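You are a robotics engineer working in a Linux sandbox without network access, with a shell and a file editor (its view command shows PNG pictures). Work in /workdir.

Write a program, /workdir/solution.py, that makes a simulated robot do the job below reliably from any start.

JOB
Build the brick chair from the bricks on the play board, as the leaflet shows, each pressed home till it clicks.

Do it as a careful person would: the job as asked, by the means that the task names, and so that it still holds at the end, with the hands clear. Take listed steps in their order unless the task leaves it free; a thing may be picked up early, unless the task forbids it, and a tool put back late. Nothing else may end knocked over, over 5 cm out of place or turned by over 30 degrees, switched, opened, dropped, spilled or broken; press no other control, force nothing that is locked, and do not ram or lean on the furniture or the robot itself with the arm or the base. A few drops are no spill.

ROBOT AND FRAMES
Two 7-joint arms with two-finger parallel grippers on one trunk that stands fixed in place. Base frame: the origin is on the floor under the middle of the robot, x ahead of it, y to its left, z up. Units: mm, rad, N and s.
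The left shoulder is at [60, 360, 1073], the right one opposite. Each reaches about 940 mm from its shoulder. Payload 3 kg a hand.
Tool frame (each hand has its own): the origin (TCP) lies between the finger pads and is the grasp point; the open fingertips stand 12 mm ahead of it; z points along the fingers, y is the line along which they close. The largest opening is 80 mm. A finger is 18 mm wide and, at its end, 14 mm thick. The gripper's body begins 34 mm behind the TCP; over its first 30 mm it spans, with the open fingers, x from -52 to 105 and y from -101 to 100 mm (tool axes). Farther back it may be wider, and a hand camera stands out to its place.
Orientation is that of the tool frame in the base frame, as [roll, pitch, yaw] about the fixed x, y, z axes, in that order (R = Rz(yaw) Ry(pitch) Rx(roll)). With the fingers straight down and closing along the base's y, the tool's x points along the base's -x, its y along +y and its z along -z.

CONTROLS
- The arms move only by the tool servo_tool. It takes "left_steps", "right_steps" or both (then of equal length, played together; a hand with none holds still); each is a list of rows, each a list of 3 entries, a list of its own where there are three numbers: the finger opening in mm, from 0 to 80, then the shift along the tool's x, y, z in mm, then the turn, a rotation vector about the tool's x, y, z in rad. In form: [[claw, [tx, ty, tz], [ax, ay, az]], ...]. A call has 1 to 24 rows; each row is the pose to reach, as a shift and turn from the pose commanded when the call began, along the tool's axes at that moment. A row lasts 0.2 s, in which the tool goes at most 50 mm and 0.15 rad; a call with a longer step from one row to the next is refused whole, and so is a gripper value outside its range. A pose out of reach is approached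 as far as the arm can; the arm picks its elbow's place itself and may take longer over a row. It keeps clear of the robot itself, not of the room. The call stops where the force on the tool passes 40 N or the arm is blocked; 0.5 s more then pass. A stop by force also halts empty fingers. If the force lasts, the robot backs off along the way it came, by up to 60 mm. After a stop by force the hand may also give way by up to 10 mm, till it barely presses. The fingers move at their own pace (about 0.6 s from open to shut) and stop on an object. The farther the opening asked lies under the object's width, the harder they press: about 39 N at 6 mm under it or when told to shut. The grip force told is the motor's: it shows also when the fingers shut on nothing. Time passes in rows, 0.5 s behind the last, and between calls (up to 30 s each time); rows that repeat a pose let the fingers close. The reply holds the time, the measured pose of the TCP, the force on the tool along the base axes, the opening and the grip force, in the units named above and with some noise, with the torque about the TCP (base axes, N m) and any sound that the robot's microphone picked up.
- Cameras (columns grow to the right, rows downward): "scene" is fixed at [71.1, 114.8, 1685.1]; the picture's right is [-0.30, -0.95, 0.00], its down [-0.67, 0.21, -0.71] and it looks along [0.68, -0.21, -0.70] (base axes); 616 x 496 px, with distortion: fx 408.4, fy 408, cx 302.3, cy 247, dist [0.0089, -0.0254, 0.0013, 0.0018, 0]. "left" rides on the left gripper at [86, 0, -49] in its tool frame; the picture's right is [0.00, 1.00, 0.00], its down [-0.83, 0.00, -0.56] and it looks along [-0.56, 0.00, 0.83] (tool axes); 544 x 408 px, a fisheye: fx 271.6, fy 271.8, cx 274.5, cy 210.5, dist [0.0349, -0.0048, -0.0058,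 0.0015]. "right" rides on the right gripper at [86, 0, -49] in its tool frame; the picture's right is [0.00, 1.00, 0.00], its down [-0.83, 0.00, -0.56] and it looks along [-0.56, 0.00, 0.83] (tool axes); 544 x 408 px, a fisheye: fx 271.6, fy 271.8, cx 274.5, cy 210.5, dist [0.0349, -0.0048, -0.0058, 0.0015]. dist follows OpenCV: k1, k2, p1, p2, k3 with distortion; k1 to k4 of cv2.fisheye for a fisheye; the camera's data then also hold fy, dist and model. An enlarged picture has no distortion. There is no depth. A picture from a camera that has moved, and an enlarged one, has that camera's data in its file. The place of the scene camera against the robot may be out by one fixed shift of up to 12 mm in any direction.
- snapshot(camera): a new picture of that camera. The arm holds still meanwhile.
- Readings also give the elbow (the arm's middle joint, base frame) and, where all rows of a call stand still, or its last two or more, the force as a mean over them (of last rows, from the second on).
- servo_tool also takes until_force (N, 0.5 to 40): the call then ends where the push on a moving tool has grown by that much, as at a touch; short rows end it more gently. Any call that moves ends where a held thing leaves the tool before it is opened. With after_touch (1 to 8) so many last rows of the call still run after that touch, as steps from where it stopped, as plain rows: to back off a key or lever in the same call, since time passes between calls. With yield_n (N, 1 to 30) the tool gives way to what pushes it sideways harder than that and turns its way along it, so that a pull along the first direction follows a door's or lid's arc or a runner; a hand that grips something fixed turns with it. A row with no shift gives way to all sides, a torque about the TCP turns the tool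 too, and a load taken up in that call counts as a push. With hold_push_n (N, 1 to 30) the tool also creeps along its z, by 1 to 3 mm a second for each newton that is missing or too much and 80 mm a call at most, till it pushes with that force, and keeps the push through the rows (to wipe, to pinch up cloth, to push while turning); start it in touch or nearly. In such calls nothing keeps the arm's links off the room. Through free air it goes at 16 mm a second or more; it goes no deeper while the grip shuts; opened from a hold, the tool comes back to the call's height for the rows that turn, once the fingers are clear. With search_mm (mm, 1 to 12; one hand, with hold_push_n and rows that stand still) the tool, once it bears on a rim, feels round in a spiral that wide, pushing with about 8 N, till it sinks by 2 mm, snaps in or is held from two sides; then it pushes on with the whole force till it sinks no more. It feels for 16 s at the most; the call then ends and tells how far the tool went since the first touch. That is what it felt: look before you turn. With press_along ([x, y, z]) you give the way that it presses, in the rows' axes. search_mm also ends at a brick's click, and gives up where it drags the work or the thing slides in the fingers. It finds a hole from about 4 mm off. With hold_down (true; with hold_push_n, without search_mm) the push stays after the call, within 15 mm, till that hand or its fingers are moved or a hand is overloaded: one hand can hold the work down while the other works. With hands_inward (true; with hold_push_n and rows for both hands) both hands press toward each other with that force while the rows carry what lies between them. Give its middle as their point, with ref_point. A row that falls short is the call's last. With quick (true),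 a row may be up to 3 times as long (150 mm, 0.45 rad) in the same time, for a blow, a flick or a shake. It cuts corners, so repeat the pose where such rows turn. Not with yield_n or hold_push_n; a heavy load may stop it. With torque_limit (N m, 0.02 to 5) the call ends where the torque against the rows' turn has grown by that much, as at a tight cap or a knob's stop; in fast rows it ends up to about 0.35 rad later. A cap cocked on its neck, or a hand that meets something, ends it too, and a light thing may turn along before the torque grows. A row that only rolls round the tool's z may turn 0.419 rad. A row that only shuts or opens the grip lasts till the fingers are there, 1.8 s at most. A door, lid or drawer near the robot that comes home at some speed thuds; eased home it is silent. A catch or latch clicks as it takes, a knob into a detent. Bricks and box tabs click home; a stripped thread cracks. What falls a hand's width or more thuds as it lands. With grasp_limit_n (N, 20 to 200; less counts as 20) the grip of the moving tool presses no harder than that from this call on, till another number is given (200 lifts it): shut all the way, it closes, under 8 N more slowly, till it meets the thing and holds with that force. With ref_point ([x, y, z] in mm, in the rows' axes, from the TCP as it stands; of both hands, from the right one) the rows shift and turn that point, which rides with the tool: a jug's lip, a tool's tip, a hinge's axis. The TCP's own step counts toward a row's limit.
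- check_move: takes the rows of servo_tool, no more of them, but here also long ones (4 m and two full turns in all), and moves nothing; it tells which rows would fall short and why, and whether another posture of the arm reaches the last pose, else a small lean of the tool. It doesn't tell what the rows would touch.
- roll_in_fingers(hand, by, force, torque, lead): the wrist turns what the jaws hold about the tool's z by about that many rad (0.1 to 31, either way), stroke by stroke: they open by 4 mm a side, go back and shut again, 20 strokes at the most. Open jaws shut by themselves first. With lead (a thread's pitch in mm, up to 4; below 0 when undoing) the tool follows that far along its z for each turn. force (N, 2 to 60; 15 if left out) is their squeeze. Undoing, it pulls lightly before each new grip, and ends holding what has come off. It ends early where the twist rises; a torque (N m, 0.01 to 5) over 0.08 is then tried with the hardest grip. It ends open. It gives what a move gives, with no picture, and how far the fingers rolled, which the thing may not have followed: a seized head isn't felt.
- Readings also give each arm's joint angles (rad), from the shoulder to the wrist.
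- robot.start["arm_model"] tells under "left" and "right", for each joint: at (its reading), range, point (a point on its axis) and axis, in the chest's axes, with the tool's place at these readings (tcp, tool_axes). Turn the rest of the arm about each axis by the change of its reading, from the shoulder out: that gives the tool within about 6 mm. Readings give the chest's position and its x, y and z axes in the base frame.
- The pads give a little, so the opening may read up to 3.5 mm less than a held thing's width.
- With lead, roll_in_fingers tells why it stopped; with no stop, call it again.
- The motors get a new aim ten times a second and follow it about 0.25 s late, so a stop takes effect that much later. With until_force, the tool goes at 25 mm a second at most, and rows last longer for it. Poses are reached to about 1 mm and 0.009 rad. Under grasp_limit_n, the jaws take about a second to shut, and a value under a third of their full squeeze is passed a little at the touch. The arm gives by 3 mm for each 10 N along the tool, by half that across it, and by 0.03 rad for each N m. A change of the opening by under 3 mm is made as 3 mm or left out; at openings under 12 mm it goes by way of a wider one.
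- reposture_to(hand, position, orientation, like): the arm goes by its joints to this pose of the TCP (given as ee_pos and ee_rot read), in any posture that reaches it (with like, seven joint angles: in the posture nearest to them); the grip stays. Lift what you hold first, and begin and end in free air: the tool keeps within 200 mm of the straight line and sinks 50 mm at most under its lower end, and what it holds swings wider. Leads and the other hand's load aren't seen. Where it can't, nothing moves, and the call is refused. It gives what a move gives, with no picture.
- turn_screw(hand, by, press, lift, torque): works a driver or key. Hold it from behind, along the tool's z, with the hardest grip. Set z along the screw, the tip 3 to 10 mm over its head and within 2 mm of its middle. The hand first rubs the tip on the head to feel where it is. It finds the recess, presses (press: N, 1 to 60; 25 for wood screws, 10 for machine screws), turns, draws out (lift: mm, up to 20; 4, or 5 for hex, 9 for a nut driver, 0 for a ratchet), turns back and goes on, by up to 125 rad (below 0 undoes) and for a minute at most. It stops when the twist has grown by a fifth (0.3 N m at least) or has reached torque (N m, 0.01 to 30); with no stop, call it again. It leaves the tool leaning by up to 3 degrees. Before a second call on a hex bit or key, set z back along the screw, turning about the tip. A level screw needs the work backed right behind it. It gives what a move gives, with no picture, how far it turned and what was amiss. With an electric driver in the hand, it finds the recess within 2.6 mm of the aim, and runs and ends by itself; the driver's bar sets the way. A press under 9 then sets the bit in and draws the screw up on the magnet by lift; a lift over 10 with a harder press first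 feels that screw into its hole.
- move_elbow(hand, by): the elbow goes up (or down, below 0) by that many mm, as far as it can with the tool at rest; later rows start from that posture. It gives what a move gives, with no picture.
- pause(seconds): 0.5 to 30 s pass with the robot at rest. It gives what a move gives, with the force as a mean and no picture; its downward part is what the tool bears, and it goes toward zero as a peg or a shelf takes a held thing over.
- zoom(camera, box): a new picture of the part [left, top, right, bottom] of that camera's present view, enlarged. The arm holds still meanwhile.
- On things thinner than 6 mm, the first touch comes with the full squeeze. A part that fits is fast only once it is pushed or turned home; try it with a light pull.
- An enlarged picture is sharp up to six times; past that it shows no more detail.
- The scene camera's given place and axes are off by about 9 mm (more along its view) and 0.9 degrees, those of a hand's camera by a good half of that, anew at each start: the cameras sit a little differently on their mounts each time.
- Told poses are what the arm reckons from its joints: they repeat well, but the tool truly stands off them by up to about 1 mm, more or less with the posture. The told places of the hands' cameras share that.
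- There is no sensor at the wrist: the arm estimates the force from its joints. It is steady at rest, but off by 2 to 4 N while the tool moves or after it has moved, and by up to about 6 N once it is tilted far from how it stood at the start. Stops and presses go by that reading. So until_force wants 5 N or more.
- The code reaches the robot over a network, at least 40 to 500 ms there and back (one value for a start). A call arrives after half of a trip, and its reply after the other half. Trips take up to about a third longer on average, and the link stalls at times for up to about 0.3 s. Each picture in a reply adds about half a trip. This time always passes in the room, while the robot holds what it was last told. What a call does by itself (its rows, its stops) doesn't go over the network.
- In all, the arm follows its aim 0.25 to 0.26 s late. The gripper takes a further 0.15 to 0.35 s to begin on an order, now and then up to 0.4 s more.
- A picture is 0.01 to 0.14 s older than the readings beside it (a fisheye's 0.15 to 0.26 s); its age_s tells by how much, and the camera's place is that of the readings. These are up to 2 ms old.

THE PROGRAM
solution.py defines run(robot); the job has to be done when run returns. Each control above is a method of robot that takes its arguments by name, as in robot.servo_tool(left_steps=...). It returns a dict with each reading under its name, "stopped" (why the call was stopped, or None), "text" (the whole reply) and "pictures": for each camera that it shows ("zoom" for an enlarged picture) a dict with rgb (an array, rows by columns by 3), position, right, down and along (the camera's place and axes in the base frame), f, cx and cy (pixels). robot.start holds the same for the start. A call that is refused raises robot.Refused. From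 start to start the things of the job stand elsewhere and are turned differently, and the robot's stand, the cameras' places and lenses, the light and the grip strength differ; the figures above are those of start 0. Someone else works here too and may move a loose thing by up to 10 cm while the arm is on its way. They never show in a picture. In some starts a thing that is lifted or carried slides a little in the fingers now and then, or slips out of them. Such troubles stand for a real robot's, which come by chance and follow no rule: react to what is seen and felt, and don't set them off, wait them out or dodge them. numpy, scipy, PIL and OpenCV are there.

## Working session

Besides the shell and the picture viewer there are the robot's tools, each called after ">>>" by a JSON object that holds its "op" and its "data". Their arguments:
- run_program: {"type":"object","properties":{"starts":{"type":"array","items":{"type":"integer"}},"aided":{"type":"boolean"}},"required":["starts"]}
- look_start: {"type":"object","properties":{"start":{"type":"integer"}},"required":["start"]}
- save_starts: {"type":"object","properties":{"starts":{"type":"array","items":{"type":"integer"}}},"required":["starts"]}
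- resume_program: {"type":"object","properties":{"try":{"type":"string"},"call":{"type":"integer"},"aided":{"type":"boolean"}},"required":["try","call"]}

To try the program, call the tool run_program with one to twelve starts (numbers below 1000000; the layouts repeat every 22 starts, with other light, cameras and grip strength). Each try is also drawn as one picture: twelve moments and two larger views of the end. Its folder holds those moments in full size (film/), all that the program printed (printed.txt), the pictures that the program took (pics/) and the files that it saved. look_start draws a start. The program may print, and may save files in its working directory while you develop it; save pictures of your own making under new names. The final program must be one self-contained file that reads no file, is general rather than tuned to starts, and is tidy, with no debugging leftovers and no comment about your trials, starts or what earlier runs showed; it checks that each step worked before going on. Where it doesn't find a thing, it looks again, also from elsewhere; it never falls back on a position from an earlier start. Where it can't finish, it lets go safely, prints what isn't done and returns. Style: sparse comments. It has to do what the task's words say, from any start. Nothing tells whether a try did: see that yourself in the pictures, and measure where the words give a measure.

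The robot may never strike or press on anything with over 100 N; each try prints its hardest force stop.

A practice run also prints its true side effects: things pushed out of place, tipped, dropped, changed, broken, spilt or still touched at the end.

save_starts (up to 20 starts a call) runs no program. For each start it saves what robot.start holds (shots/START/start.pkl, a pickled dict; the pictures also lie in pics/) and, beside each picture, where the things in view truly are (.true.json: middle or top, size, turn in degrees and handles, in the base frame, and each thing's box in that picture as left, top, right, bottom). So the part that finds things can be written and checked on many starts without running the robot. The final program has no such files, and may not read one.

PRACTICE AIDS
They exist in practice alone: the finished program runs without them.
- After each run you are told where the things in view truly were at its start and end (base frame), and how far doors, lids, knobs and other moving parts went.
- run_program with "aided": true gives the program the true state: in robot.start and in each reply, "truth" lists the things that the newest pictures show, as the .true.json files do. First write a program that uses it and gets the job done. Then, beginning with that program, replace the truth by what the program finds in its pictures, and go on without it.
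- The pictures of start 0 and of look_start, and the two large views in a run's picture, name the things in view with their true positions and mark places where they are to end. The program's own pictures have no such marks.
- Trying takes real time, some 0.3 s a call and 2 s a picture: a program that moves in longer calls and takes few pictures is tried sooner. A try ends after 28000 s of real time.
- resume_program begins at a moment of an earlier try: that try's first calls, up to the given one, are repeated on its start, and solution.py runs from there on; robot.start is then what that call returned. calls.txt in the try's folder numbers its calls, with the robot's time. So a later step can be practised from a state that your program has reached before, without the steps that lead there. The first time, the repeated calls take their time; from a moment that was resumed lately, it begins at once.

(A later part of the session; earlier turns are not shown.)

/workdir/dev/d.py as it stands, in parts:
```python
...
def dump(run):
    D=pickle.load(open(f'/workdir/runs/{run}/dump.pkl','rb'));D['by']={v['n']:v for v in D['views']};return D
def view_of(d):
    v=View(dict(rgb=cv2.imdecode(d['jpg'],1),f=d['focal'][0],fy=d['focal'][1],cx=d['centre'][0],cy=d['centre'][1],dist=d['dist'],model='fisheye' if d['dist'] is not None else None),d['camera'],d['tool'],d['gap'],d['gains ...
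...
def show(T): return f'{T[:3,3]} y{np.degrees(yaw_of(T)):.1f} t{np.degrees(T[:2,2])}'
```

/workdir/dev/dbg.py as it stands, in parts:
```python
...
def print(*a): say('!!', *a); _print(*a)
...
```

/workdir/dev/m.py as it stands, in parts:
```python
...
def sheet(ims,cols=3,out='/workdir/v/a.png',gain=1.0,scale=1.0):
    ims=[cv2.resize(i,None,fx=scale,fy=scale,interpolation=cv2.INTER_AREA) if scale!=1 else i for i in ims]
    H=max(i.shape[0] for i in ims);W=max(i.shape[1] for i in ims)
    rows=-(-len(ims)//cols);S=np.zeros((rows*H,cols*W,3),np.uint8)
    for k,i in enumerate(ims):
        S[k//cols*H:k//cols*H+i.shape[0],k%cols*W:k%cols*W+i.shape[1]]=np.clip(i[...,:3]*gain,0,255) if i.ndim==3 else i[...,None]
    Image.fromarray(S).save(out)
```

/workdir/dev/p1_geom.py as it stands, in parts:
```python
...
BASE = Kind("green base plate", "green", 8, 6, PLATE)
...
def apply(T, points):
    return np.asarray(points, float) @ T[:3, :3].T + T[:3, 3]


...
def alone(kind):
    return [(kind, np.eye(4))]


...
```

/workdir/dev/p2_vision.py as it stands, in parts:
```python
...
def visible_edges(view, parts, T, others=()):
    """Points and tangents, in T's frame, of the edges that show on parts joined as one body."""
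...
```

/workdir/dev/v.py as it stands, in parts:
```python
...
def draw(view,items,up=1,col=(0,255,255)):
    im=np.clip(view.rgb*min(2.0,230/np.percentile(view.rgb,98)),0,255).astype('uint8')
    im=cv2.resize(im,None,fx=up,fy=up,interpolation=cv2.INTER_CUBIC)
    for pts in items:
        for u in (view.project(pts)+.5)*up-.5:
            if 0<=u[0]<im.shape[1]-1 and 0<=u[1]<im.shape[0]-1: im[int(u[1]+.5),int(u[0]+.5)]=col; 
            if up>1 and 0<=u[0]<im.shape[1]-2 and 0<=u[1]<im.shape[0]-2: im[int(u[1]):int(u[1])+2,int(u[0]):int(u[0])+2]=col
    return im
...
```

View /workdir/runs/019_start63/film.png

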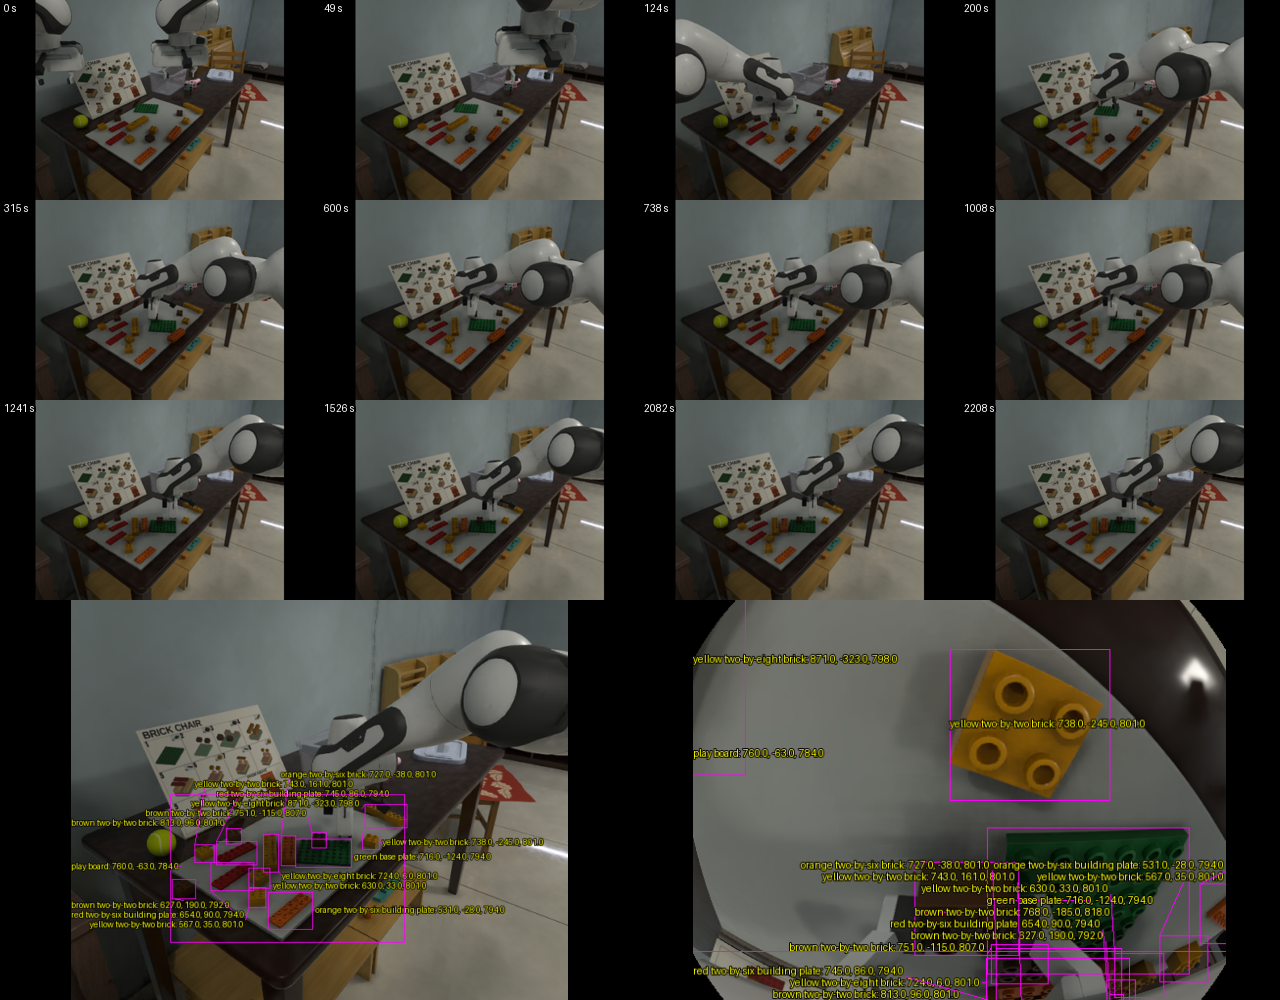

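```bash
cd /workdir/dev; cat ps4.py; cat f.sh; grep -n "press_home" /workdir/runs/019_start63/log.txt | head -5; awk '/> mount/{c++} c==1' /workdir/runs/019_start63/log.txt | head -130 | cut -c1-230
```

```text
import re,sys,glob,numpy as np,collections
def rows_of(pat):
    rows=[]
    for f in sorted(glob.glob(f'/workdir/runs/{pat}_*/log.txt')):
        cur=None
        for l in open(f):
            if l.startswith('> press_home'): cur=[]
            elif l.startswith('PRESS') and cur is not None: rows.append((f.split('/')[3],int(l.split()[1]),cur));cur=None
            elif cur is not None and 'REL' in l:
                F=np.array(re.search(r'F\[([^\]]*)\]',l)[1].split(),float);R=np.array(re.search(r'REL \[([^\]]*)\]',l)[1].split(),float)
                cur.append((F[2],*R,'click' in l,'search_mm' in l,'stopped' in l))
    return rows
for pat in sys.argv[1:]:
    rows=rows_of(pat.rstrip('v'));C=collections.Counter();S=[]
    for run,b,c in rows:
        t=[i for i in range(1,len(c)) if c[i][3]<5.6 and c[i-1][3]>5.6]
        sp=[i for i in range(len(c)) if c[i][5]];cl=[i for i in range(len(c)) if c[i][4]]
        C[(min(len(t),5) if not sp else 'sp','' if cl else 'no')]+=1
        if len(t)>4 or sp or not cl: S.append(f'{run[1:3]}_{run[9:]} p{b} '+' '.join(f'({c[i][1]:.1f},{c[i][2]:.1f}){c[i][3]:.1f}' for i in t)+(f' SP({c[sp[0]][1]:.1f},{c[sp[0]][2]:.1f}){c[sp[0]][3]:.1f}' if sp else '')+(' OK' if cl else ' NO'))
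    print(pat,len(rows),'calls/press',np.mean([len(c) for _,_,c in rows]).round(1),sorted(C.items(),key=str))
    if pat.endswith('v'): print('\n'.join(S))
#!/bin/sh
sed -n "$2,$3p" /workdir/runs/$1/log.txt | sed 's/rows [0-9]* err \[[^]]*\] [0-9]*//; s/the commanded pose.*//; s/{.until_force.: /uf/; s/ tw .* j7 [-0-9.]*//; s/  */ /g; s/servo //' | cut -c1-${4:-170}
146:> press_home [built 1, cpu 32] [790.09 -97.12 812.66] y-103.7 t[ 0.38 -0.27] 
168:> press_home [built 1, cpu 33] [790.27 -96.13 812.57] y-103.6 t[ 0.5  -0.29] 
190:> press_home [built 1, cpu 34] [791.99 -95.67 812.85] y-103.6 t[ 0.52 -0.29] 
210:> press_home [built 1, cpu 35] [792.79 -95.35 812.89] y-103.5 t[ 0.45 -0.3 ] 
229:> press_home [built 1, cpu 36] [793.43 -94.83 812.65] y-103.5 t[ 0.38 -0.32] 
> mount [built 1, cpu 31]
    #161 r servo t245.2 [785.8 -99.4 842.1] F[-1.5  1.1 -1.4] g31.1 rows 9 err [-1.04 -0.06  0.8 ] 4 tw 0.20 j7 -0.92    
   fit #163 measure_held brown 2x2 brick+0 w4 s=0.78 [786.53 -99.23 824.55] y76.5 t[-0.98 -0.02] d[-0.06 -0.07 -0.  ]
   fit #165 locate green base plate+0 w10 s=0.52 [ 736.01 -116.19  789.19] y166.3 t[-0.01  0.34] d[2.87 1.79 0.22]
   AIM [-0.2 -0.  -0. ] 0
> press_home [built 1, cpu 32] [790.09 -97.12 812.66] y-103.7 t[ 0.38 -0.27] 
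    #167 r servo t251.4 [790.  -97.6 820.2] F[-1.4  1.7  0.3] g31.1 rows 5 err [-0.09 -0.48  1.04] 9 REL [0.37 0.08 7.54] rot [ 3. -7.  4.] {'until_force': 10}   
    #168 r servo t252.7 [789.8 -96.8 819. ] F[-1.2  1.   0.2] g31.1 rows 2 err [-0.3  -0.    0.72] 10 REL [-0.36 -0.3   6.34] rot [ 3. -7.  4.]    
    #169 r servo t253.8 [790.1 -97.7 819.1] F[-1.7  0.8  0. ] g31.1 rows 2 err [-0.18 -0.54  0.69] 8 REL [0.44 0.19 6.44] rot [ 3. -7. -4.]    
    #170 r servo t255.0 [790.  -97.6 814.5] F[-0.6  0.8 -1. ] g31.1 rows 2 err [-0.28 -0.44  0.53] 8 REL [0.37 0.07 1.84] rot [ 3. -7. -4.]    
    #171 r servo t256.2 [790.2 -97.7 812. ] F[-1.   0.   0.6] g31.1 rows 2 err [-0.08 -0.54  0.73] 8 REL [ 0.42  0.29 -0.66] rot [ 3. -7. -4.]    
    #172 r servo t257.4 [790.2 -97.7 811.9] F[-2.  -0.4  4.3] g31.1 rows 2 err [-0.08 -0.54  3.33] 5 REL [ 0.45  0.22 -0.76] rot [-1. -5. -4.]    
    #173 r servo t258.6 [790.4 -97.6 811.8] F[-2.8 -0.8  7.4] g31.3 rows 2 err [ 0.12 -0.44  5.93] 6 REL [ 0.29  0.37 -0.86] rot [-2. -6. -4.]    
    #174 r servo t259.8 [790.6 -97.3 811.9] F[-4.2 -1.4 12.1] g31.3 rows 2 err [ 0.32 -0.14  8.73] 6 REL [-0.05  0.5  -0.76] rot [-2. -6. -4.]    
    #175 r servo t261.0 [791.1 -97.1 811.9] F[-3.9 -2.2 16.8] g31.3 rows 2 err [ 0.82  0.06 11.43] 7 REL [-0.36  0.9  -0.76] rot [-4. -6. -4.]    
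    #176 r servo t262.2 [791.3 -97.2 811.7] F[-5.5 -2.5 20.2] g31.3 rows 2 err [ 1.02 -0.04 13.93] 9 REL [-0.33  1.08 -0.96] rot [-6. -7. -5.]    
    #177 r servo t263.4 [791.3 -97.2 811.7] F[-6.2 -1.5 24.9] g31.3 rows 2 err [ 1.02 -0.04 16.63] 10 REL [-0.34  1.08 -0.96] rot [-6. -8. -5.]    
    #178 r servo t264.6 [791.4 -97.2 811.6] F[-8.3 -2.4 30. ] g31.3 rows 2 err [ 1.12 -0.04 19.23] 12 REL [-0.37  1.13 -1.06] rot [-9. -8. -4.]    
PRESS 1 -1.1 12
> lift_off [built 1, cpu 32]
    #179 r servo t268.9 [791.2 -97.4 824.1] F[-0.6  0.1 -2.4] g31.1 rows 17 err [-0.2 -0.2  0.5] 7 tw 0.21 j7 -0.93    
   fit #181 measure_held brown 2x2 brick+0 w4 s=0.75 [791.77 -96.75 806.95] y76.7 t[-0.05  0.15] d[-0.03  0.05 -0.  ]
   fit #183 locate green base plate+0 w10 s=0.53 [ 736.27 -115.33  789.59] y166.4 t[0.01 0.35] d[-0.92  0.77  0.4 ]
    #185 r servo t274.1 [790.1 -97.1 829.5] F[ 0.1  0.8 -0.7] g31.1 rows 2 err [-0.17 -0.72  0.45] 10    
   fit #187 measure_held brown 2x2 brick+0 w4 s=0.76 [790.7  -96.57 811.84] y76.2 t[-0.02  0.16] d[-0.01 -0.02 -0.  ]
   fit #189 locate green base plate+0 w10 s=0.52 [ 736.22 -115.29  789.1 ] y166.4 t[-0.01  0.34] d[-0.05  0.04 -0.49]
   AIM [-0.2 -0.  -0. ] 0
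> press_home [built 1, cpu 33] [790.27 -96.13 812.57] y-103.6 t[ 0.5  -0.29] 
    #191 r servo t280.1 [790.2 -96.4 819.3] F[-0.1  0.  -0.4] g31.1 rows 3 err [-0.07 -0.27  0.23] 10 REL [ 0.16 -0.07  6.73] rot [-4. -7.  6.] {'until_force': 10}   
    #192 r servo t281.3 [790.2 -96.4 819.4] F[-0.8  0.   0. ] g31.1 rows 2 err [-0.2  -0.55  0.53] 7 REL [ 0.18 -0.08  6.83] rot [-4. -6. -3.]    
    #193 r servo t282.5 [790.3 -96.4 818.3] F[-1.3  0.2  0.4] g31.1 rows 2 err [-0.24 -0.85 -0.29] 7 REL [0.15 0.02 5.73] rot [-4. -6. -3.]    
    #194 r servo t283.6 [790.  -96.1 815.3] F[ 0.   1.3 -0.7] g31.1 rows 2 err [-0.54 -0.55  0.45] 7 REL [-0.07 -0.34  2.73] rot [-4. -6. -3.]    
    #195 r servo t284.9 [790.2 -96.2 811.9] F[-1.   0.8  0.9] g31.1 rows 2 err [-0.34 -0.65 -0.25] 7 REL [-0.02 -0.13 -0.67] rot [-4. -6. -3.]    
    #196 r servo t286.0 [790.5 -96.2 811.8] F[-1.3  0.7  3.7] g31.1 rows 2 err [-0.04 -0.65  2.35] 7 REL [-0.09  0.17 -0.77] rot [-4. -6. -3.]    
    #197 r servo t287.4 [791.  -96.  811.8] F[-2.7  0.   8.8] g31.3 rows 2 err [ 0.46 -0.45  5.05] 9 REL [-0.4   0.57 -0.77] rot [-6. -6. -3.]    
    #198 r servo t288.6 [791.4 -95.9 811.8] F[-3.8 -0.1 12.4] g31.3 rows 2 err [ 0.86 -0.35  7.75] 10 REL [-0.59  0.9  -0.77] rot [-8. -6. -3.]    
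    #199 r servo t289.9 [791.4 -95.9 811.8] F[-4.  -0.9 16.8] g31.3 rows 2 err [ 0.86 -0.35 10.45] 10 REL [-0.59  0.9  -0.77] rot [-8. -6. -3.]    
    #200 r servo t291.0 [791.4 -95.9 811.7] F[-6.1 -1.7 21.4] g31.3 rows 2 err [ 0.86 -0.35 13.05] 14 REL [-0.61  0.84 -0.86] rot [-11.  -7.  -5.]    
    #201 r servo t292.2 [791.7 -95.7 811.5] F[-6.9 -1.5 23.9] g31.3 rows 2 err [ 1.16 -0.15 15.55] 14 REL [-0.87  1.09 -1.06] rot [-11.  -7.  -5.]    
    #202 r servo t293.6 [792.  -95.5 811.5] F[-7.6 -0.4 28.1] g31.3 rows 2 err [ 1.46  0.05 18.25] 16 REL [-1.16  1.3  -1.06] rot [-13.  -8.  -5.]    
PRESS 1 -1.1 12
> lift_off [built 1, cpu 33]
    #203 r servo t297.8 [791.9 -96.  823.6] F[-2.8  0.4 -2.8] g31.1 rows 17 err [-0.1 -0.5  0.1] 3 tw 0.21 j7 -0.93    
   fit #205 measure_held brown 2x2 brick+0 w4 s=0.77 [792.29 -95.38 805.94] y76.8 t[ 0.61 -0.06] d[-0.02 -0.03  0.03]
   fit #207 locate green base plate+0 w10 s=0.52 [ 737.95 -114.88  789.16] y166.5 t[-0.    0.35] d[ 0.2  -0.41  0.07]
    #209 r servo t303.3 [792.5 -96.  828.7] F[-1.2  0.4 -1.2] g31.1 rows 2 err [ 0.55 -0.17  0.1 ] 11    
   fit #211 measure_held brown 2x2 brick+0 w4 s=0.76 [792.99 -95.37 811.28] y76.8 t[0.11 0.03] d[ 0.03  0.07 -0.06]
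   fit #213 locate green base plate+0 w10 s=0.52 [ 737.97 -114.81  789.35] y166.4 t[-0.01  0.35] d[0.01 0.06 0.18]
   AIM [-0.2 -0.  -0. ] 0
> press_home [built 1, cpu 34] [791.99 -95.67 812.85] y-103.6 t[ 0.52 -0.29] 
    #215 r servo t309.2 [792.5 -96.1 819.5] F[-1.1 -1.5  0.5] g31.1 rows 3 err [ 0.51 -0.43  0.15] 12 REL [0.15 0.48 6.66] rot [-7. -9. -5.] {'until_force': 10}   
    #216 r servo t310.4 [792.6 -94.9 819.4] F[-0.1 -0.5  0.5] g31.1 rows 2 err [0.76 0.34 0.18] 10 REL [-1.03  0.31  6.56] rot [-6. -8.  3.]    
    #217 r servo t311.6 [792.5 -95.8 819.5] F[-0.1  0.4  0.3] g31.1 rows 2 err [0.89 0.02 0.33] 11 REL [-0.13  0.42  6.66] rot [-6. -8.  5.]    
    #218 r servo t312.8 [792.7 -95.7 814.6] F[-0.3  1.3 -0.3] g31.1 rows 2 err [1.09 0.12 0.08] 10 REL [-0.27  0.59  1.76] rot [-6. -8.  4.]    
    #219 r servo t314.1 [792.6 -96.1 811.6] F[0.2 0.3 0.9] g31.1 rows 2 err [ 0.99 -0.28 -0.22] 10 REL [ 0.14  0.59 -1.24] rot [-6. -8.  4.]    
    #220 r servo t315.3 [792.7 -96.1 811.6] F[-0.6 -0.2  3.7] g31.1 rows 2 err [ 1.09 -0.28  2.48] 12 REL [ 0.12  0.65 -1.24] rot [-8. -8.  4.]    
    #221 r servo t316.4 [793.  -95.9 811.7] F[ 0.3 -0.7  7.5] g31.1 rows 2 err [ 1.39 -0.08  5.28] 10 REL [-0.15  0.93 -1.14] rot [-6. -8.  4.]    
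    #222 r servo t317.7 [793.1 -95.9 811.6] F[-1.7 -1.4 12.2] g31.3 rows 2 err [ 1.49 -0.08  7.88] 12 REL [-0.17  1.   -1.24] rot [-8. -8.  4.]    
    #223 r servo t318.9 [793.1 -95.9 811.6] F[-3.  -1.9 15.4] g31.3 rows 2 err [ 1.49 -0.08 10.58] 13 REL [-0.19  0.98 -1.24] rot [-9. -9.  4.]    
    #224 r servo t320.2 [793.2 -95.8 811.5] F[-4.5 -2.5 20. ] g31.3 rows 2 err [ 1.59  0.02 13.18] 16 REL [-0.31  0.98 -1.34] rot [-14.  -9.   4.]    
PRESS 1 -1.3 10
> lift_off [built 1, cpu 34]
    #225 r servo t323.9 [794.1 -96.7 823.7] F[-0.5  0.8 -2.2] g31.1 rows 14 err [ 0.9 -0.9  0.2] 6 tw 0.20 j7 -0.93    
   fit #227 measure_held brown 2x2 brick+0 w4 s=0.76 [794.53 -95.81 806.26] y76.3 t[ 0.48 -0.52] d[ 0.01 -0.07  0.04]
   fit #229 locate green base plate+0 w10 s=0.53 [ 738.81 -114.44  789.29] y166.4 t[0.01 0.32] d[-0.18  0.3  -0.06]
    #231 r servo t329.3 [793.1 -94.8 828.6] F[-1.6  0.8 -0.5] g31.1 rows 2 err [ 0.3   0.64 -0.14] 6    
   fit #233 measure_held brown 2x2 brick+0 w4 s=0.76 [793.62 -94.78 811.31] y76.7 t[0.12 0.54] d[ 0.    0.04 -0.02]
   fit #235 locate green base plate+0 w10 s=0.52 [ 738.75 -114.51  789.42] y166.4 t[0.01 0.34] d[-0.06 -0.06  0.13]
   AIM [-0.2 -0.  -0. ] 0
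> press_home [built 1, cpu 35] [792.79 -95.35 812.89] y-103.5 t[ 0.45 -0.3 ] 
    #237 r servo t335.0 [792.9 -95.1 819.5] F[-1.5 -0.2  0.4] g31.1 rows 3 err [0.11 0.25 0.11] 5 REL [-0.25 -0.01  6.61] rot [-3.  1. -4.] {'until_force': 10}   
    #238 r servo t336.2 [792.9 -95.  814.9] F[-1.7 -0.2  0.5] g31.1 rows 2 err [0.11 0.35 0.13] 5 REL [-0.35 -0.03  2.01] rot [-3.  1. -4.]    
    #239 r servo t337.4 [792.9 -95.  812.5] F[-1.6  0.7  0.9] g31.1 rows 2 err [0.11 0.35 0.43] 5 REL [-0.35 -0.03 -0.39] rot [-3.  1. -4.]    
    #240 r servo t338.6 [793.1 -95.  812. ] F[-1.9 -0.5  5.1] g31.1 rows 2 err [0.31 0.35 2.63] 7 REL [-0.4   0.13 -0.89] rot [-5.  1. -4.]    
    #241 r servo t339.8 [793.4 -94.9 811.9] F[-2.3 -1.1  8.6] g31.3 rows 2 err [0.61 0.45 5.23] 8 REL [-0.6   0.36 -0.98] rot [-7. -1. -4.]    
    #242 r servo t341.0 [793.4 -94.9 811.9] F[-2.1 -1.5 12.7] g31.1 rows 2 err [0.61 0.45 7.93] 8 REL [-0.6   0.36 -0.98] rot [-7. -1. -4.]    
    #243 r servo t342.2 [793.4 -94.9 811.9] F[-3.3 -2.  15.9] g31.3 rows 2 err [ 0.61  0.45 10.63] 9 REL [-0.6   0.34 -0.98] rot [-8. -1. -4.]    
    #244 r servo t343.3 [793.5 -94.9 811.8] F[-5.5 -2.9 20.6] g31.3 rows 2 err [ 0.71  0.45 13.23] 12 REL [-0.66  0.4  -1.08] rot [-10.  -3.  -4.]    
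    #245 r servo t344.5 [794.1 -94.3 811.5] F[-6.6 -3.7 25.3] g31.3 rows 2 err [ 1.31  1.05 15.63] 14 REL [-1.38  0.81 -1.38] rot [-12.  -3.  -6.]    
PRESS 1 -1.4 9
> lift_off [built 1, cpu 35]
    #246 r servo t348.3 [793.9 -93.4 823.1] F[-0.8  2.2 -2. ] g31.1 rows 15 err [-0.2  0.9 -0.4] 5 tw 0.20 j7 -0.93    
   fit #248 measure_held brown 2x2 brick+0 w4 s=0.76 [794.45 -93.13 805.61] y76.8 t[0.57 0.49] d[ 0.   -0.01  0.01]
   fit #250 locate green base plate+0 w10 s=0.53 [ 739.5  -113.77  789.19] y166.5 t[0.03 0.34] d[-0.36 -0.41 -0.23]
    #252 r servo t353.7 [793.6 -95.  828.7] F[-0.7  2.5  0.2] g31.1 rows 2 err [ 0.11 -0.26  0.07] 4    
   fit #254 measure_held brown 2x2 brick+0 w4 s=0.76 [794.03 -94.64 811.28] y76.7 t[0.07 0.52] d[ 0.01  0.05 -0.03]
   fit #256 locate green base plate+0 w10 s=0.52 [ 739.4  -114.01  789.19] y166.5 t[0.05 0.33] d[-0.1  -0.24 -0.  ]
   AIM [-0.2 -0.  -0. ] 0
> press_home [built 1, cpu 36] [793.43 -94.83 812.65] y-103.5 t[ 0.38 -0.32] 
    #258 r servo t359.6 [793.5 -95.1 819. ] F[-0.6  1.1 -0.6] g31.1 rows 3 err [ 0.07 -0.27 -0.15] 4 REL [0.26 0.09 6.35] rot [-2.  1. -3.] {'until_force': 10}   
    #259 r servo t360.8 [793.5 -95.1 819.1] F[-0.7  1.1 -0.6] g31.1 rows 2 err [ 0.35 -0.13 -0.17] 6 REL [0.26 0.09 6.45] rot [-2.  1. -3.]    
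    #260 r servo t362.0 [793.5 -95.1 819.1] F[-0.7  1.1 -0.6] g31.1 rows 2 err [ 0.63  0.01 -0.22] 9 REL [0.26 0.09 6.45] rot [-2.  1. -3.]    
    #261 r servo t363.2 [793.3 -95.1 815. ] F[0.  0.2 0. ] g31.1 rows 2 err [0.43 0.01 0.14] 9 REL [ 0.31 -0.11  2.35] rot [-2.  1. -3.]    
    #262 r servo t364.4 [793.3 -95.2 812.6] F[0.2 0.7 0.2] g31.1 rows 2 err [ 0.43 -0.09  0.44] 9 REL [ 0.41 -0.08 -0.05] rot [-2.  1. -3.]    
    #263 r servo t365.6 [793.6 -95.4 811.7] F[-1.   0.3  2.7] g31.1 rows 2 err [ 0.73 -0.29  2.24] 9 REL [ 0.5   0.22 -0.95] rot [-4. -1. -3.]    
    #264 r servo t366.8 [794.  -95.4 811.8] F[1.2 1.9 6.5] g31.1 rows 2 err [ 1.13 -0.29  5.04] 9 REL [ 0.28  0.65 -0.84] rot [-2. -8.  2.]    
    #265 r servo t368.1 [794.  -95.4 811.7] F[-1.   1.2  9.7] g31.1 rows 2 err [ 1.13 -0.29  7.64] 9 REL [ 0.28  0.65 -0.94] rot [-2. -8.  2.]    
    #266 r servo t369.2 [794.  -95.4 811.6] F[-2.6  0.6 14.5] g31.3 rows 2 err [ 1.13 -0.29 10.24] 9 REL [ 0.28  0.61 -1.04] rot [-4. -8.  2.]    
    #267 r servo t370.4 [794.1 -95.4 811.6] F[-4.  -0.1 19.2] g31.3 rows 2 err [ 1.23 -0.29 12.94] 11 REL [ 0.28  0.64 -1.04] rot [-8. -7.  2.]    
    #268 r servo t371.7 [794.1 -95.4 811.5] F[-5.6 -0.6 22.4] g31.3 rows 2 err [ 1.23 -0.29 15.54] 11 REL [ 0.28  0.64 -1.14] rot [-8. -7.  2.]    
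    #269 r servo t373.0 [794.2 -95.2 811.6] F[-7.7 -1.6 26.9] g31.3 rows 2 err [ 1.33 -0.09 18.34] 12 REL [ 0.06  0.67 -1.04] rot [-9. -7.  2.]    
    #270 r servo t374.2 [794.4 -95.2 811.5] F[-9.4 -2.2 31.7] g31.3 rows 2 err [ 1.53 -0.09 20.94] 15 REL [-0.02  0.83 -1.14] rot [-11.  -9.   1.]    
PRESS 1 -1.1 13
> lift_off [built 1, cpu 36]
    #271 r servo t378.6 [794.5 -95.9 823.8] F[-1.8  0.3 -1.4] g31.1 rows 18 err [ 0.1 -0.7  0.3] 7 tw 0.21 j7 -0.93    
   fit #273 measure_held brown 2x2 brick+0 w4 s=0.76 [795.07 -95.2  806.27] y76.6 t[ 0.47 -0.48] d[ 0.01 -0.05  0.02]
   fit #275 locate green base plate+0 w10 s=0.52 [ 740.18 -114.6   789.47] y166.4 t[-0.    0.33] d[-0.04 -0.42  0.28]
    #277 r servo t384.0 [794.4 -95.6 828.7] F[-1.6  1.6 -2. ] g31.1 rows 2 err [ 0.22  0.07 -0.26] 5    
   fit #279 measure_held brown 2x2 brick+0 w4 s=0.76 [795.05 -95.38 811.61] y76.6 t[-0.38  0.64] d[-0.01 -0.    0.02]
   fit #281 locate green base plate+0 w10 s=0.52 [ 740.13 -114.72  789.37] y166.4 t[-0.01  0.37] d[-0.04 -0.12 -0.09]
   AIM [-0.2 -0.  -0. ] 0
> press_home [built 1, cpu 37] [794.19 -95.58 812.84] y-103.6 t[ 0.42 -0.34] 
    #283 r servo t389.8 [794.4 -95.7 819.3] F[-1.1  0.2  1.7] g31.1 rows 3 err [ 0.21 -0.12 -0.04] 5 REL [0.06 0.3  6.47] rot [ 4. -0. -3.] {'until_force': 10}   
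    #284 r servo t391.0 [794.5 -94.5 819.3] F[-1.1 -0.8  1.1] g31.1 rows 2 err [ 0.41  0.4  -0.06] 6 REL [-1.11  0.11  6.46] rot [ 4.  1. -3.]    
    #285 r servo t392.3 [794.4 -95.  819.4] F[-0.7 -0.5  0.3] g31.1 rows 2 err [0.49 0.21 0.  ] 5 REL [-0.64  0.14  6.57] rot [ 4. -1.  7.]    
    #286 r servo t393.4 [794.4 -94.9 814.5] F[-2.3 -0.9 -0.1] g31.1 rows 2 err [ 0.49  0.31 -0.33] 5 REL [-0.73  0.12  1.67] rot [ 4. -1.  7.]    
    #287 r servo t394.6 [794.4 -95.  812.2] F[-1.9  0.9  1.1] g31.1 rows 2 err [0.49 0.21 0.07] 5 REL [-0.64  0.14 -0.63] rot [ 4. -1.  7.]    
    #288 r servo t395.8 [794.5 -94.9 812.1] F[-3.   0.3  5.8] g31.1 rows 2 err [0.59 0.31 2.67] 2 REL [-0.76  0.18 -0.73] rot [ 2. -1.  5.]    
    #289 r servo t397.0 [794.7 -94.9 812. ] F[-3.8 -0.1  8.8] g31.1 rows 2 err [0.79 0.31 5.27] 2 REL [-0.82  0.34 -0.83] rot [-0. -2.  4.]    
    #290 r servo t398.3 [794.7 -94.9 811.9] F[-4.8  0.8 12.9] g31.3 rows 2 err [0.79 0.31 7.87] 3 REL [-0.82  0.31 -0.93] rot [-2. -2.  4.]    
    #291 r servo t399.5 [794.8 -94.9 811.9] F[-6.4  0.4 16.4] g31.3 rows 2 err [ 0.89  0.31 10.57] 5 REL [-0.88  0.39 -0.93] rot [-3. -4.  4.]    
    #292 r servo t400.6 [795.1 -94.7 811.8] F[-7.7 -0.5 20.6] g31.3 rows 2 err [ 1.19  0.51 13.17] 7 REL [-1.15  0.6  -1.03] rot [-5. -4.  3.]    
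    #293 r servo t401.9 [795.1 -94.7 811.8] F[-7.6 -0.9 25. ] g31.3 rows 2 err [ 1.19  0.51 15.87] 7 REL [-1.15  0.6  -1.03] rot [-5. -4.  3.]    
    #294 r servo t403.1 [795.2 -94.7 811.8] F[-9.5 -1.7 30.1] g31.3 rows 2 err [ 1.29  0.51 18.57] 8 REL [-1.17  0.66 -1.03] rot [-7. -4.  3.]    
PRESS 1 -1.0 12
> lift_off [built 1, cpu 37]
    #295 r servo t407.3 [795.4 -94.9 823.4] F[-1.4  1.3 -3.6] g31.1 rows 17 err [ 0.2 -0.2 -0.4] 9 tw 0.20 j7 -0.92    
   fit #297 measure_held brown 2x2 brick+0 w4 s=0.76 [796.09 -94.59 806.04] y76.3 t[-0.15  0.67] d[-0.01  0.   -0.01]
   fit #299 locate green base plate+0 w10 s=0.52 [ 740.8  -114.7   789.22] y166.6 t[0.02 0.35] d[-0.25 -0.96 -0.15]
    #301 r servo t412.9 [795.1 -95.7 829.2] F[ 0.2  0.7 -1.9] g31.1 rows 2 err [ 0.35 -0.13  0.53] 4    
```

```bash
cd /workdir/dev; cat d.py; cat > t37.py <<'EOF'
from d import *
D=dump('019_start63');ims=[]
for n in (165,166,183,189):
    d=[v for v in D['views'] if v['n']==n][0];v=view_of(d)
    nxt=[x for x in D['views'] if x['n']>n][0]['state'];T=nxt['base']
    print(n,show(T),[(t['centre'],t['yaw'],t['tilt']) for t in d['truth'] or [] if 'green' in t['name']],[(t['centre'],t['yaw'],t['tilt']) for t in d['truth'] or [] if 'brown' in t['name']])
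    ims.append(draw(v,[apply(T,visible_edges(v,alone(BASE),T)[0])]))
sheet(ims,2)
EOF
python3 t37.py
```

```text
from v import *
import re
def dump(run):
    D=pickle.load(open(f'/workdir/runs/{run}/dump.pkl','rb'));D['by']={v['n']:v for v in D['views']};return D
def view_of(d):
    v=View(dict(rgb=cv2.imdecode(d['jpg'],1),f=d['focal'][0],fy=d['focal'][1],cx=d['centre'][0],cy=d['centre'][1],dist=d['dist'],model='fisheye' if d['dist'] is not None else None),d['camera'],d['tool'],d['gap'],d['gains']);return v
def scene_of(s):
    sc=Scene(s['base'],s['board'],s['half']);sc.built=s['built'];sc.loose=[Piece(KINDS[k],T) for k,T in s['loose']];sc.clutter=s['clutter']
    return sc,(s['held'] and Piece(KINDS[s['held'][0]],s['held'][1]))
class R0:
    Refused=ValueError
    def __init__(s,n): s.start=load(n%22)
def arms_of(n): r=R0(n);return [Arm(r,'left'),Arm(r,'right')]
def show(T): return f'{T[:3,3]} y{np.degrees(yaw_of(T)):.1f} t{np.degrees(T[:2,2])}'
165 [ 736.01 -116.19  789.19] y166.3 t[-0.01  0.34] [([715.0, -129.0, 794.0], 166.0, 0)] [([785.0, -101.0, 836.0], 166.0, 1), ([810.0, 95.0, 801.0], 17.0, 0), ([627.0, 190.0, 792.0], -43.0, 0), ([815.0, -234.0, 801.0], -108.0, 0)]
166 [ 737.19 -116.1   789.19] y166.3 t[-0.01  0.34] [([715.0, -129.0, 794.0], 166.0, 0)] [([785.0, -101.0, 836.0], 166.0, 1), ([810.0, 95.0, 801.0], 17.0, 0), ([627.0, 190.0, 792.0], -43.0, 0), ([815.0, -234.0, 801.0], -108.0, 0)]
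183 [ 736.27 -115.33  789.59] y166.4 t[0.01 0.35] [([716.0, -128.0, 794.0], 166.0, 0)] [([791.0, -99.0, 818.0], 167.0, 0), ([810.0, 96.0, 801.0], 17.0, 0), ([627.0, 190.0, 792.0], -43.0, 0), ([815.0, -234.0, 801.0], -108.0, 0)]
189 [ 736.22 -115.29  789.1 ] y166.4 t[-0.01  0.34] [([716.0, -128.0, 794.0], 166.0, 0)] [([790.0, -99.0, 823.0], 166.0, 0), ([810.0, 96.0, 801.0], 17.0, 0), ([627.0, 190.0, 792.0], -43.0, 0), ([815.0, -234.0, 801.0], -108.0, 0)]
```

View /workdir/v/a.png

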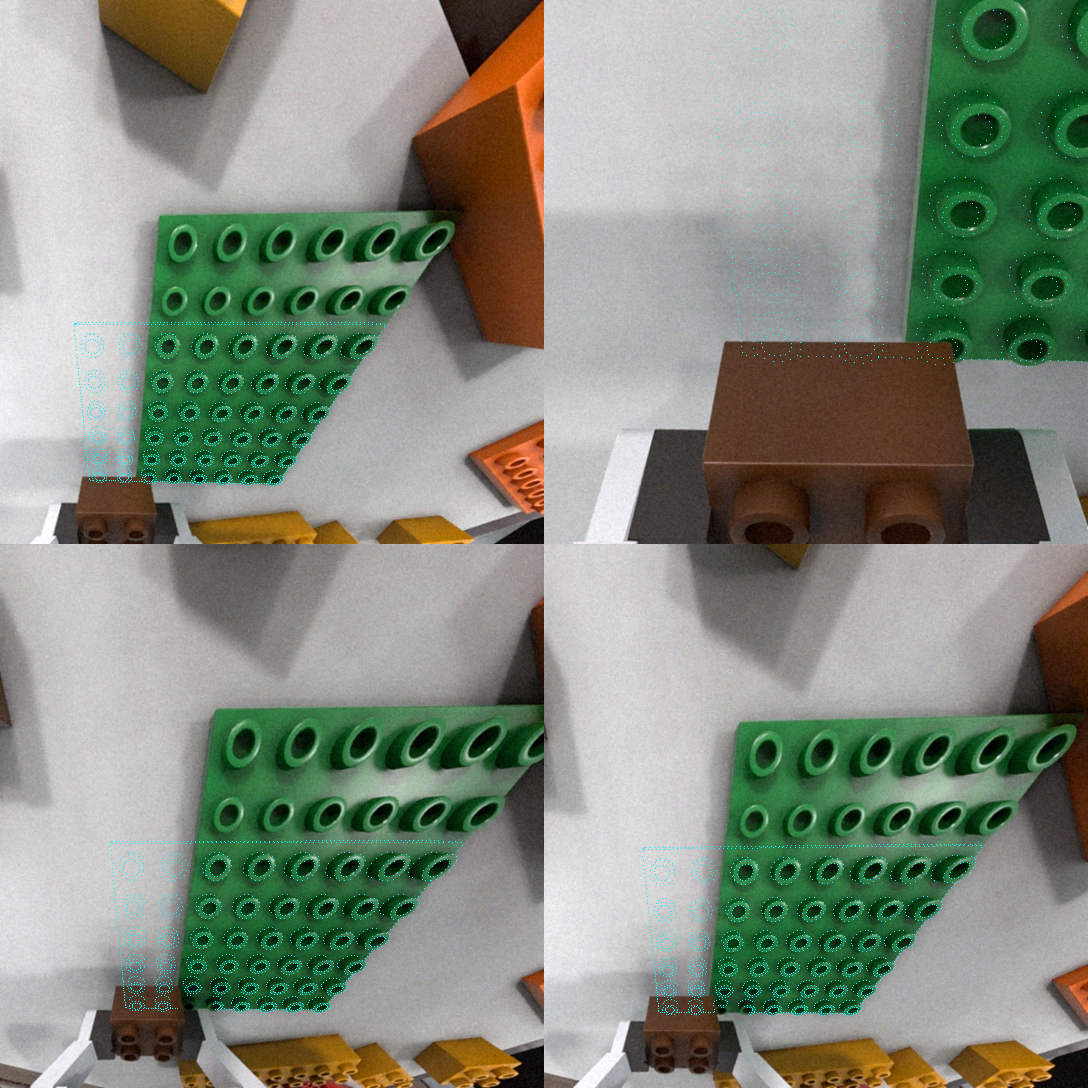

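```bash
cd /workdir/dev; grep -n "green base" /workdir/runs/019_start63/log.txt | head -12 | cut -c1-200; for r in /workdir/runs/01[79]_start*; do echo $(basename $r) $(grep "confirm_base" $r/log.txt | sed 's/.*s=\([0-9.]*\).*/\1/' | tr '\n' ' ') '|' $(grep "locate green base plate+0" $r/log.txt | sed 's/.*s=\([0-9.]*\).*/\1/' | head -8| tr '\n' ' '); done
```

```text
14:   fit #24 confirm_base green base plate+0 w14 s=0.57 [927.83 -51.78 786.76] y164.5 t[ 0.22 -0.05] d[-41.18  11.71  39.95]
33:   fit #55 locate green base plate+0 w10 s=0.54 [927.43 -52.54 788.66] y164.6 t[ 0.2 -0.1] d[-0.4  -0.76  1.91]
72:> slide [built 1, cpu 17] green base plate [927.43 -52.54 788.66] y164.6 t[ 0.2 -0.1] 
91:> slide [built 1, cpu 20] green base plate [927.43 -52.54 788.66] y164.6 t[ 0.2 -0.1] 
110:> slide [built 1, cpu 22] green base plate [927.43 -52.54 788.66] y164.6 t[ 0.2 -0.1] 
112:> slide [built 1, cpu 25] green base plate [927.43 -52.54 788.66] y164.6 t[ 0.2 -0.1] 
114:   fit #125 locate green base plate+0 w10 s=0.57 [924.39 -52.98 788.34] y164.4 t[-0.67  0.06] d[-3.05 -0.44 -0.32]
121:   fit #134 locate green base plate+0 w10 s=0.50 [897.8  -53.93 790.05] y163.1 t[0.13 0.14] d[ 2.19 -1.7   1.72]
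122:> slide [built 1, cpu 27] green base plate [897.8  -53.93 790.05] y163.1 t[0.13 0.14] 
125:   fit #139 locate green base plate+0 w10 s=0.55 [895.14 -54.52 789.02] y163.1 t[-0.78 -0.06] d[-2.66 -0.59 -1.04]
132:   fit #148 locate green base plate+0 w10 s=0.56 [ 733.14 -117.98  788.97] y166.3 t[-0.78 -0.05] d[-1.45  3.45 -0.05]
144:   fit #165 locate green base plate+0 w10 s=0.52 [ 736.01 -116.19  789.19] y166.3 t[-0.01  0.34] d[2.87 1.79 0.22]
017_start56 0.72 | 0.71 0.64 0.14 0.64 0.70
017_start57 0.80 | 0.80 0.79 0.80 0.80 0.70
017_start58 0.75 | 0.83 0.70
017_start59 0.77 | 0.79 0.65 0.62 0.62
017_start60 0.78 | 0.82 0.64 0.75 0.74 0.74 0.73 0.75 0.73
017_start62 0.80 | 0.84 0.76
017_start63 0.57 | 0.54 0.53 0.53 0.53 0.56 0.55 0.55 0.54
017_start65 0.76 | 0.83 0.79
017_start66 0.77 | 0.76 0.68 0.70 0.75
017_start67 0.82 | 0.84 0.74 0.69 0.67 0.68 0.68
017_start68 0.71 | 0.74 0.67
017_start78 0.79 | 0.79 0.73 0.21 0.73 0.74
019_start100 0.84 | 0.78 0.78 0.79 0.78 0.77 0.77
019_start101 0.78 | 0.84 0.81 0.82 0.76
019_start102 0.81 | 0.83 0.76
019_start103 0.84 | 0.84 0.78
019_start104 0.79 | 0.83 0.71
019_start105 0.81 | 0.82 0.70
019_start106 0.81 | 0.85 0.78
019_start107 0.12 0.81 | 0.79 0.74 0.75 0.76 0.71 0.70
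019_start108 0.73 | 0.80 0.82 0.74
019_start109 0.77 | 0.82 0.76
019_start63 0.57 | 0.54 0.57 0.50 0.55 0.56 0.52 0.53 0.52
019_start66 0.77 | 0.75 0.67 0.69 0.74
```

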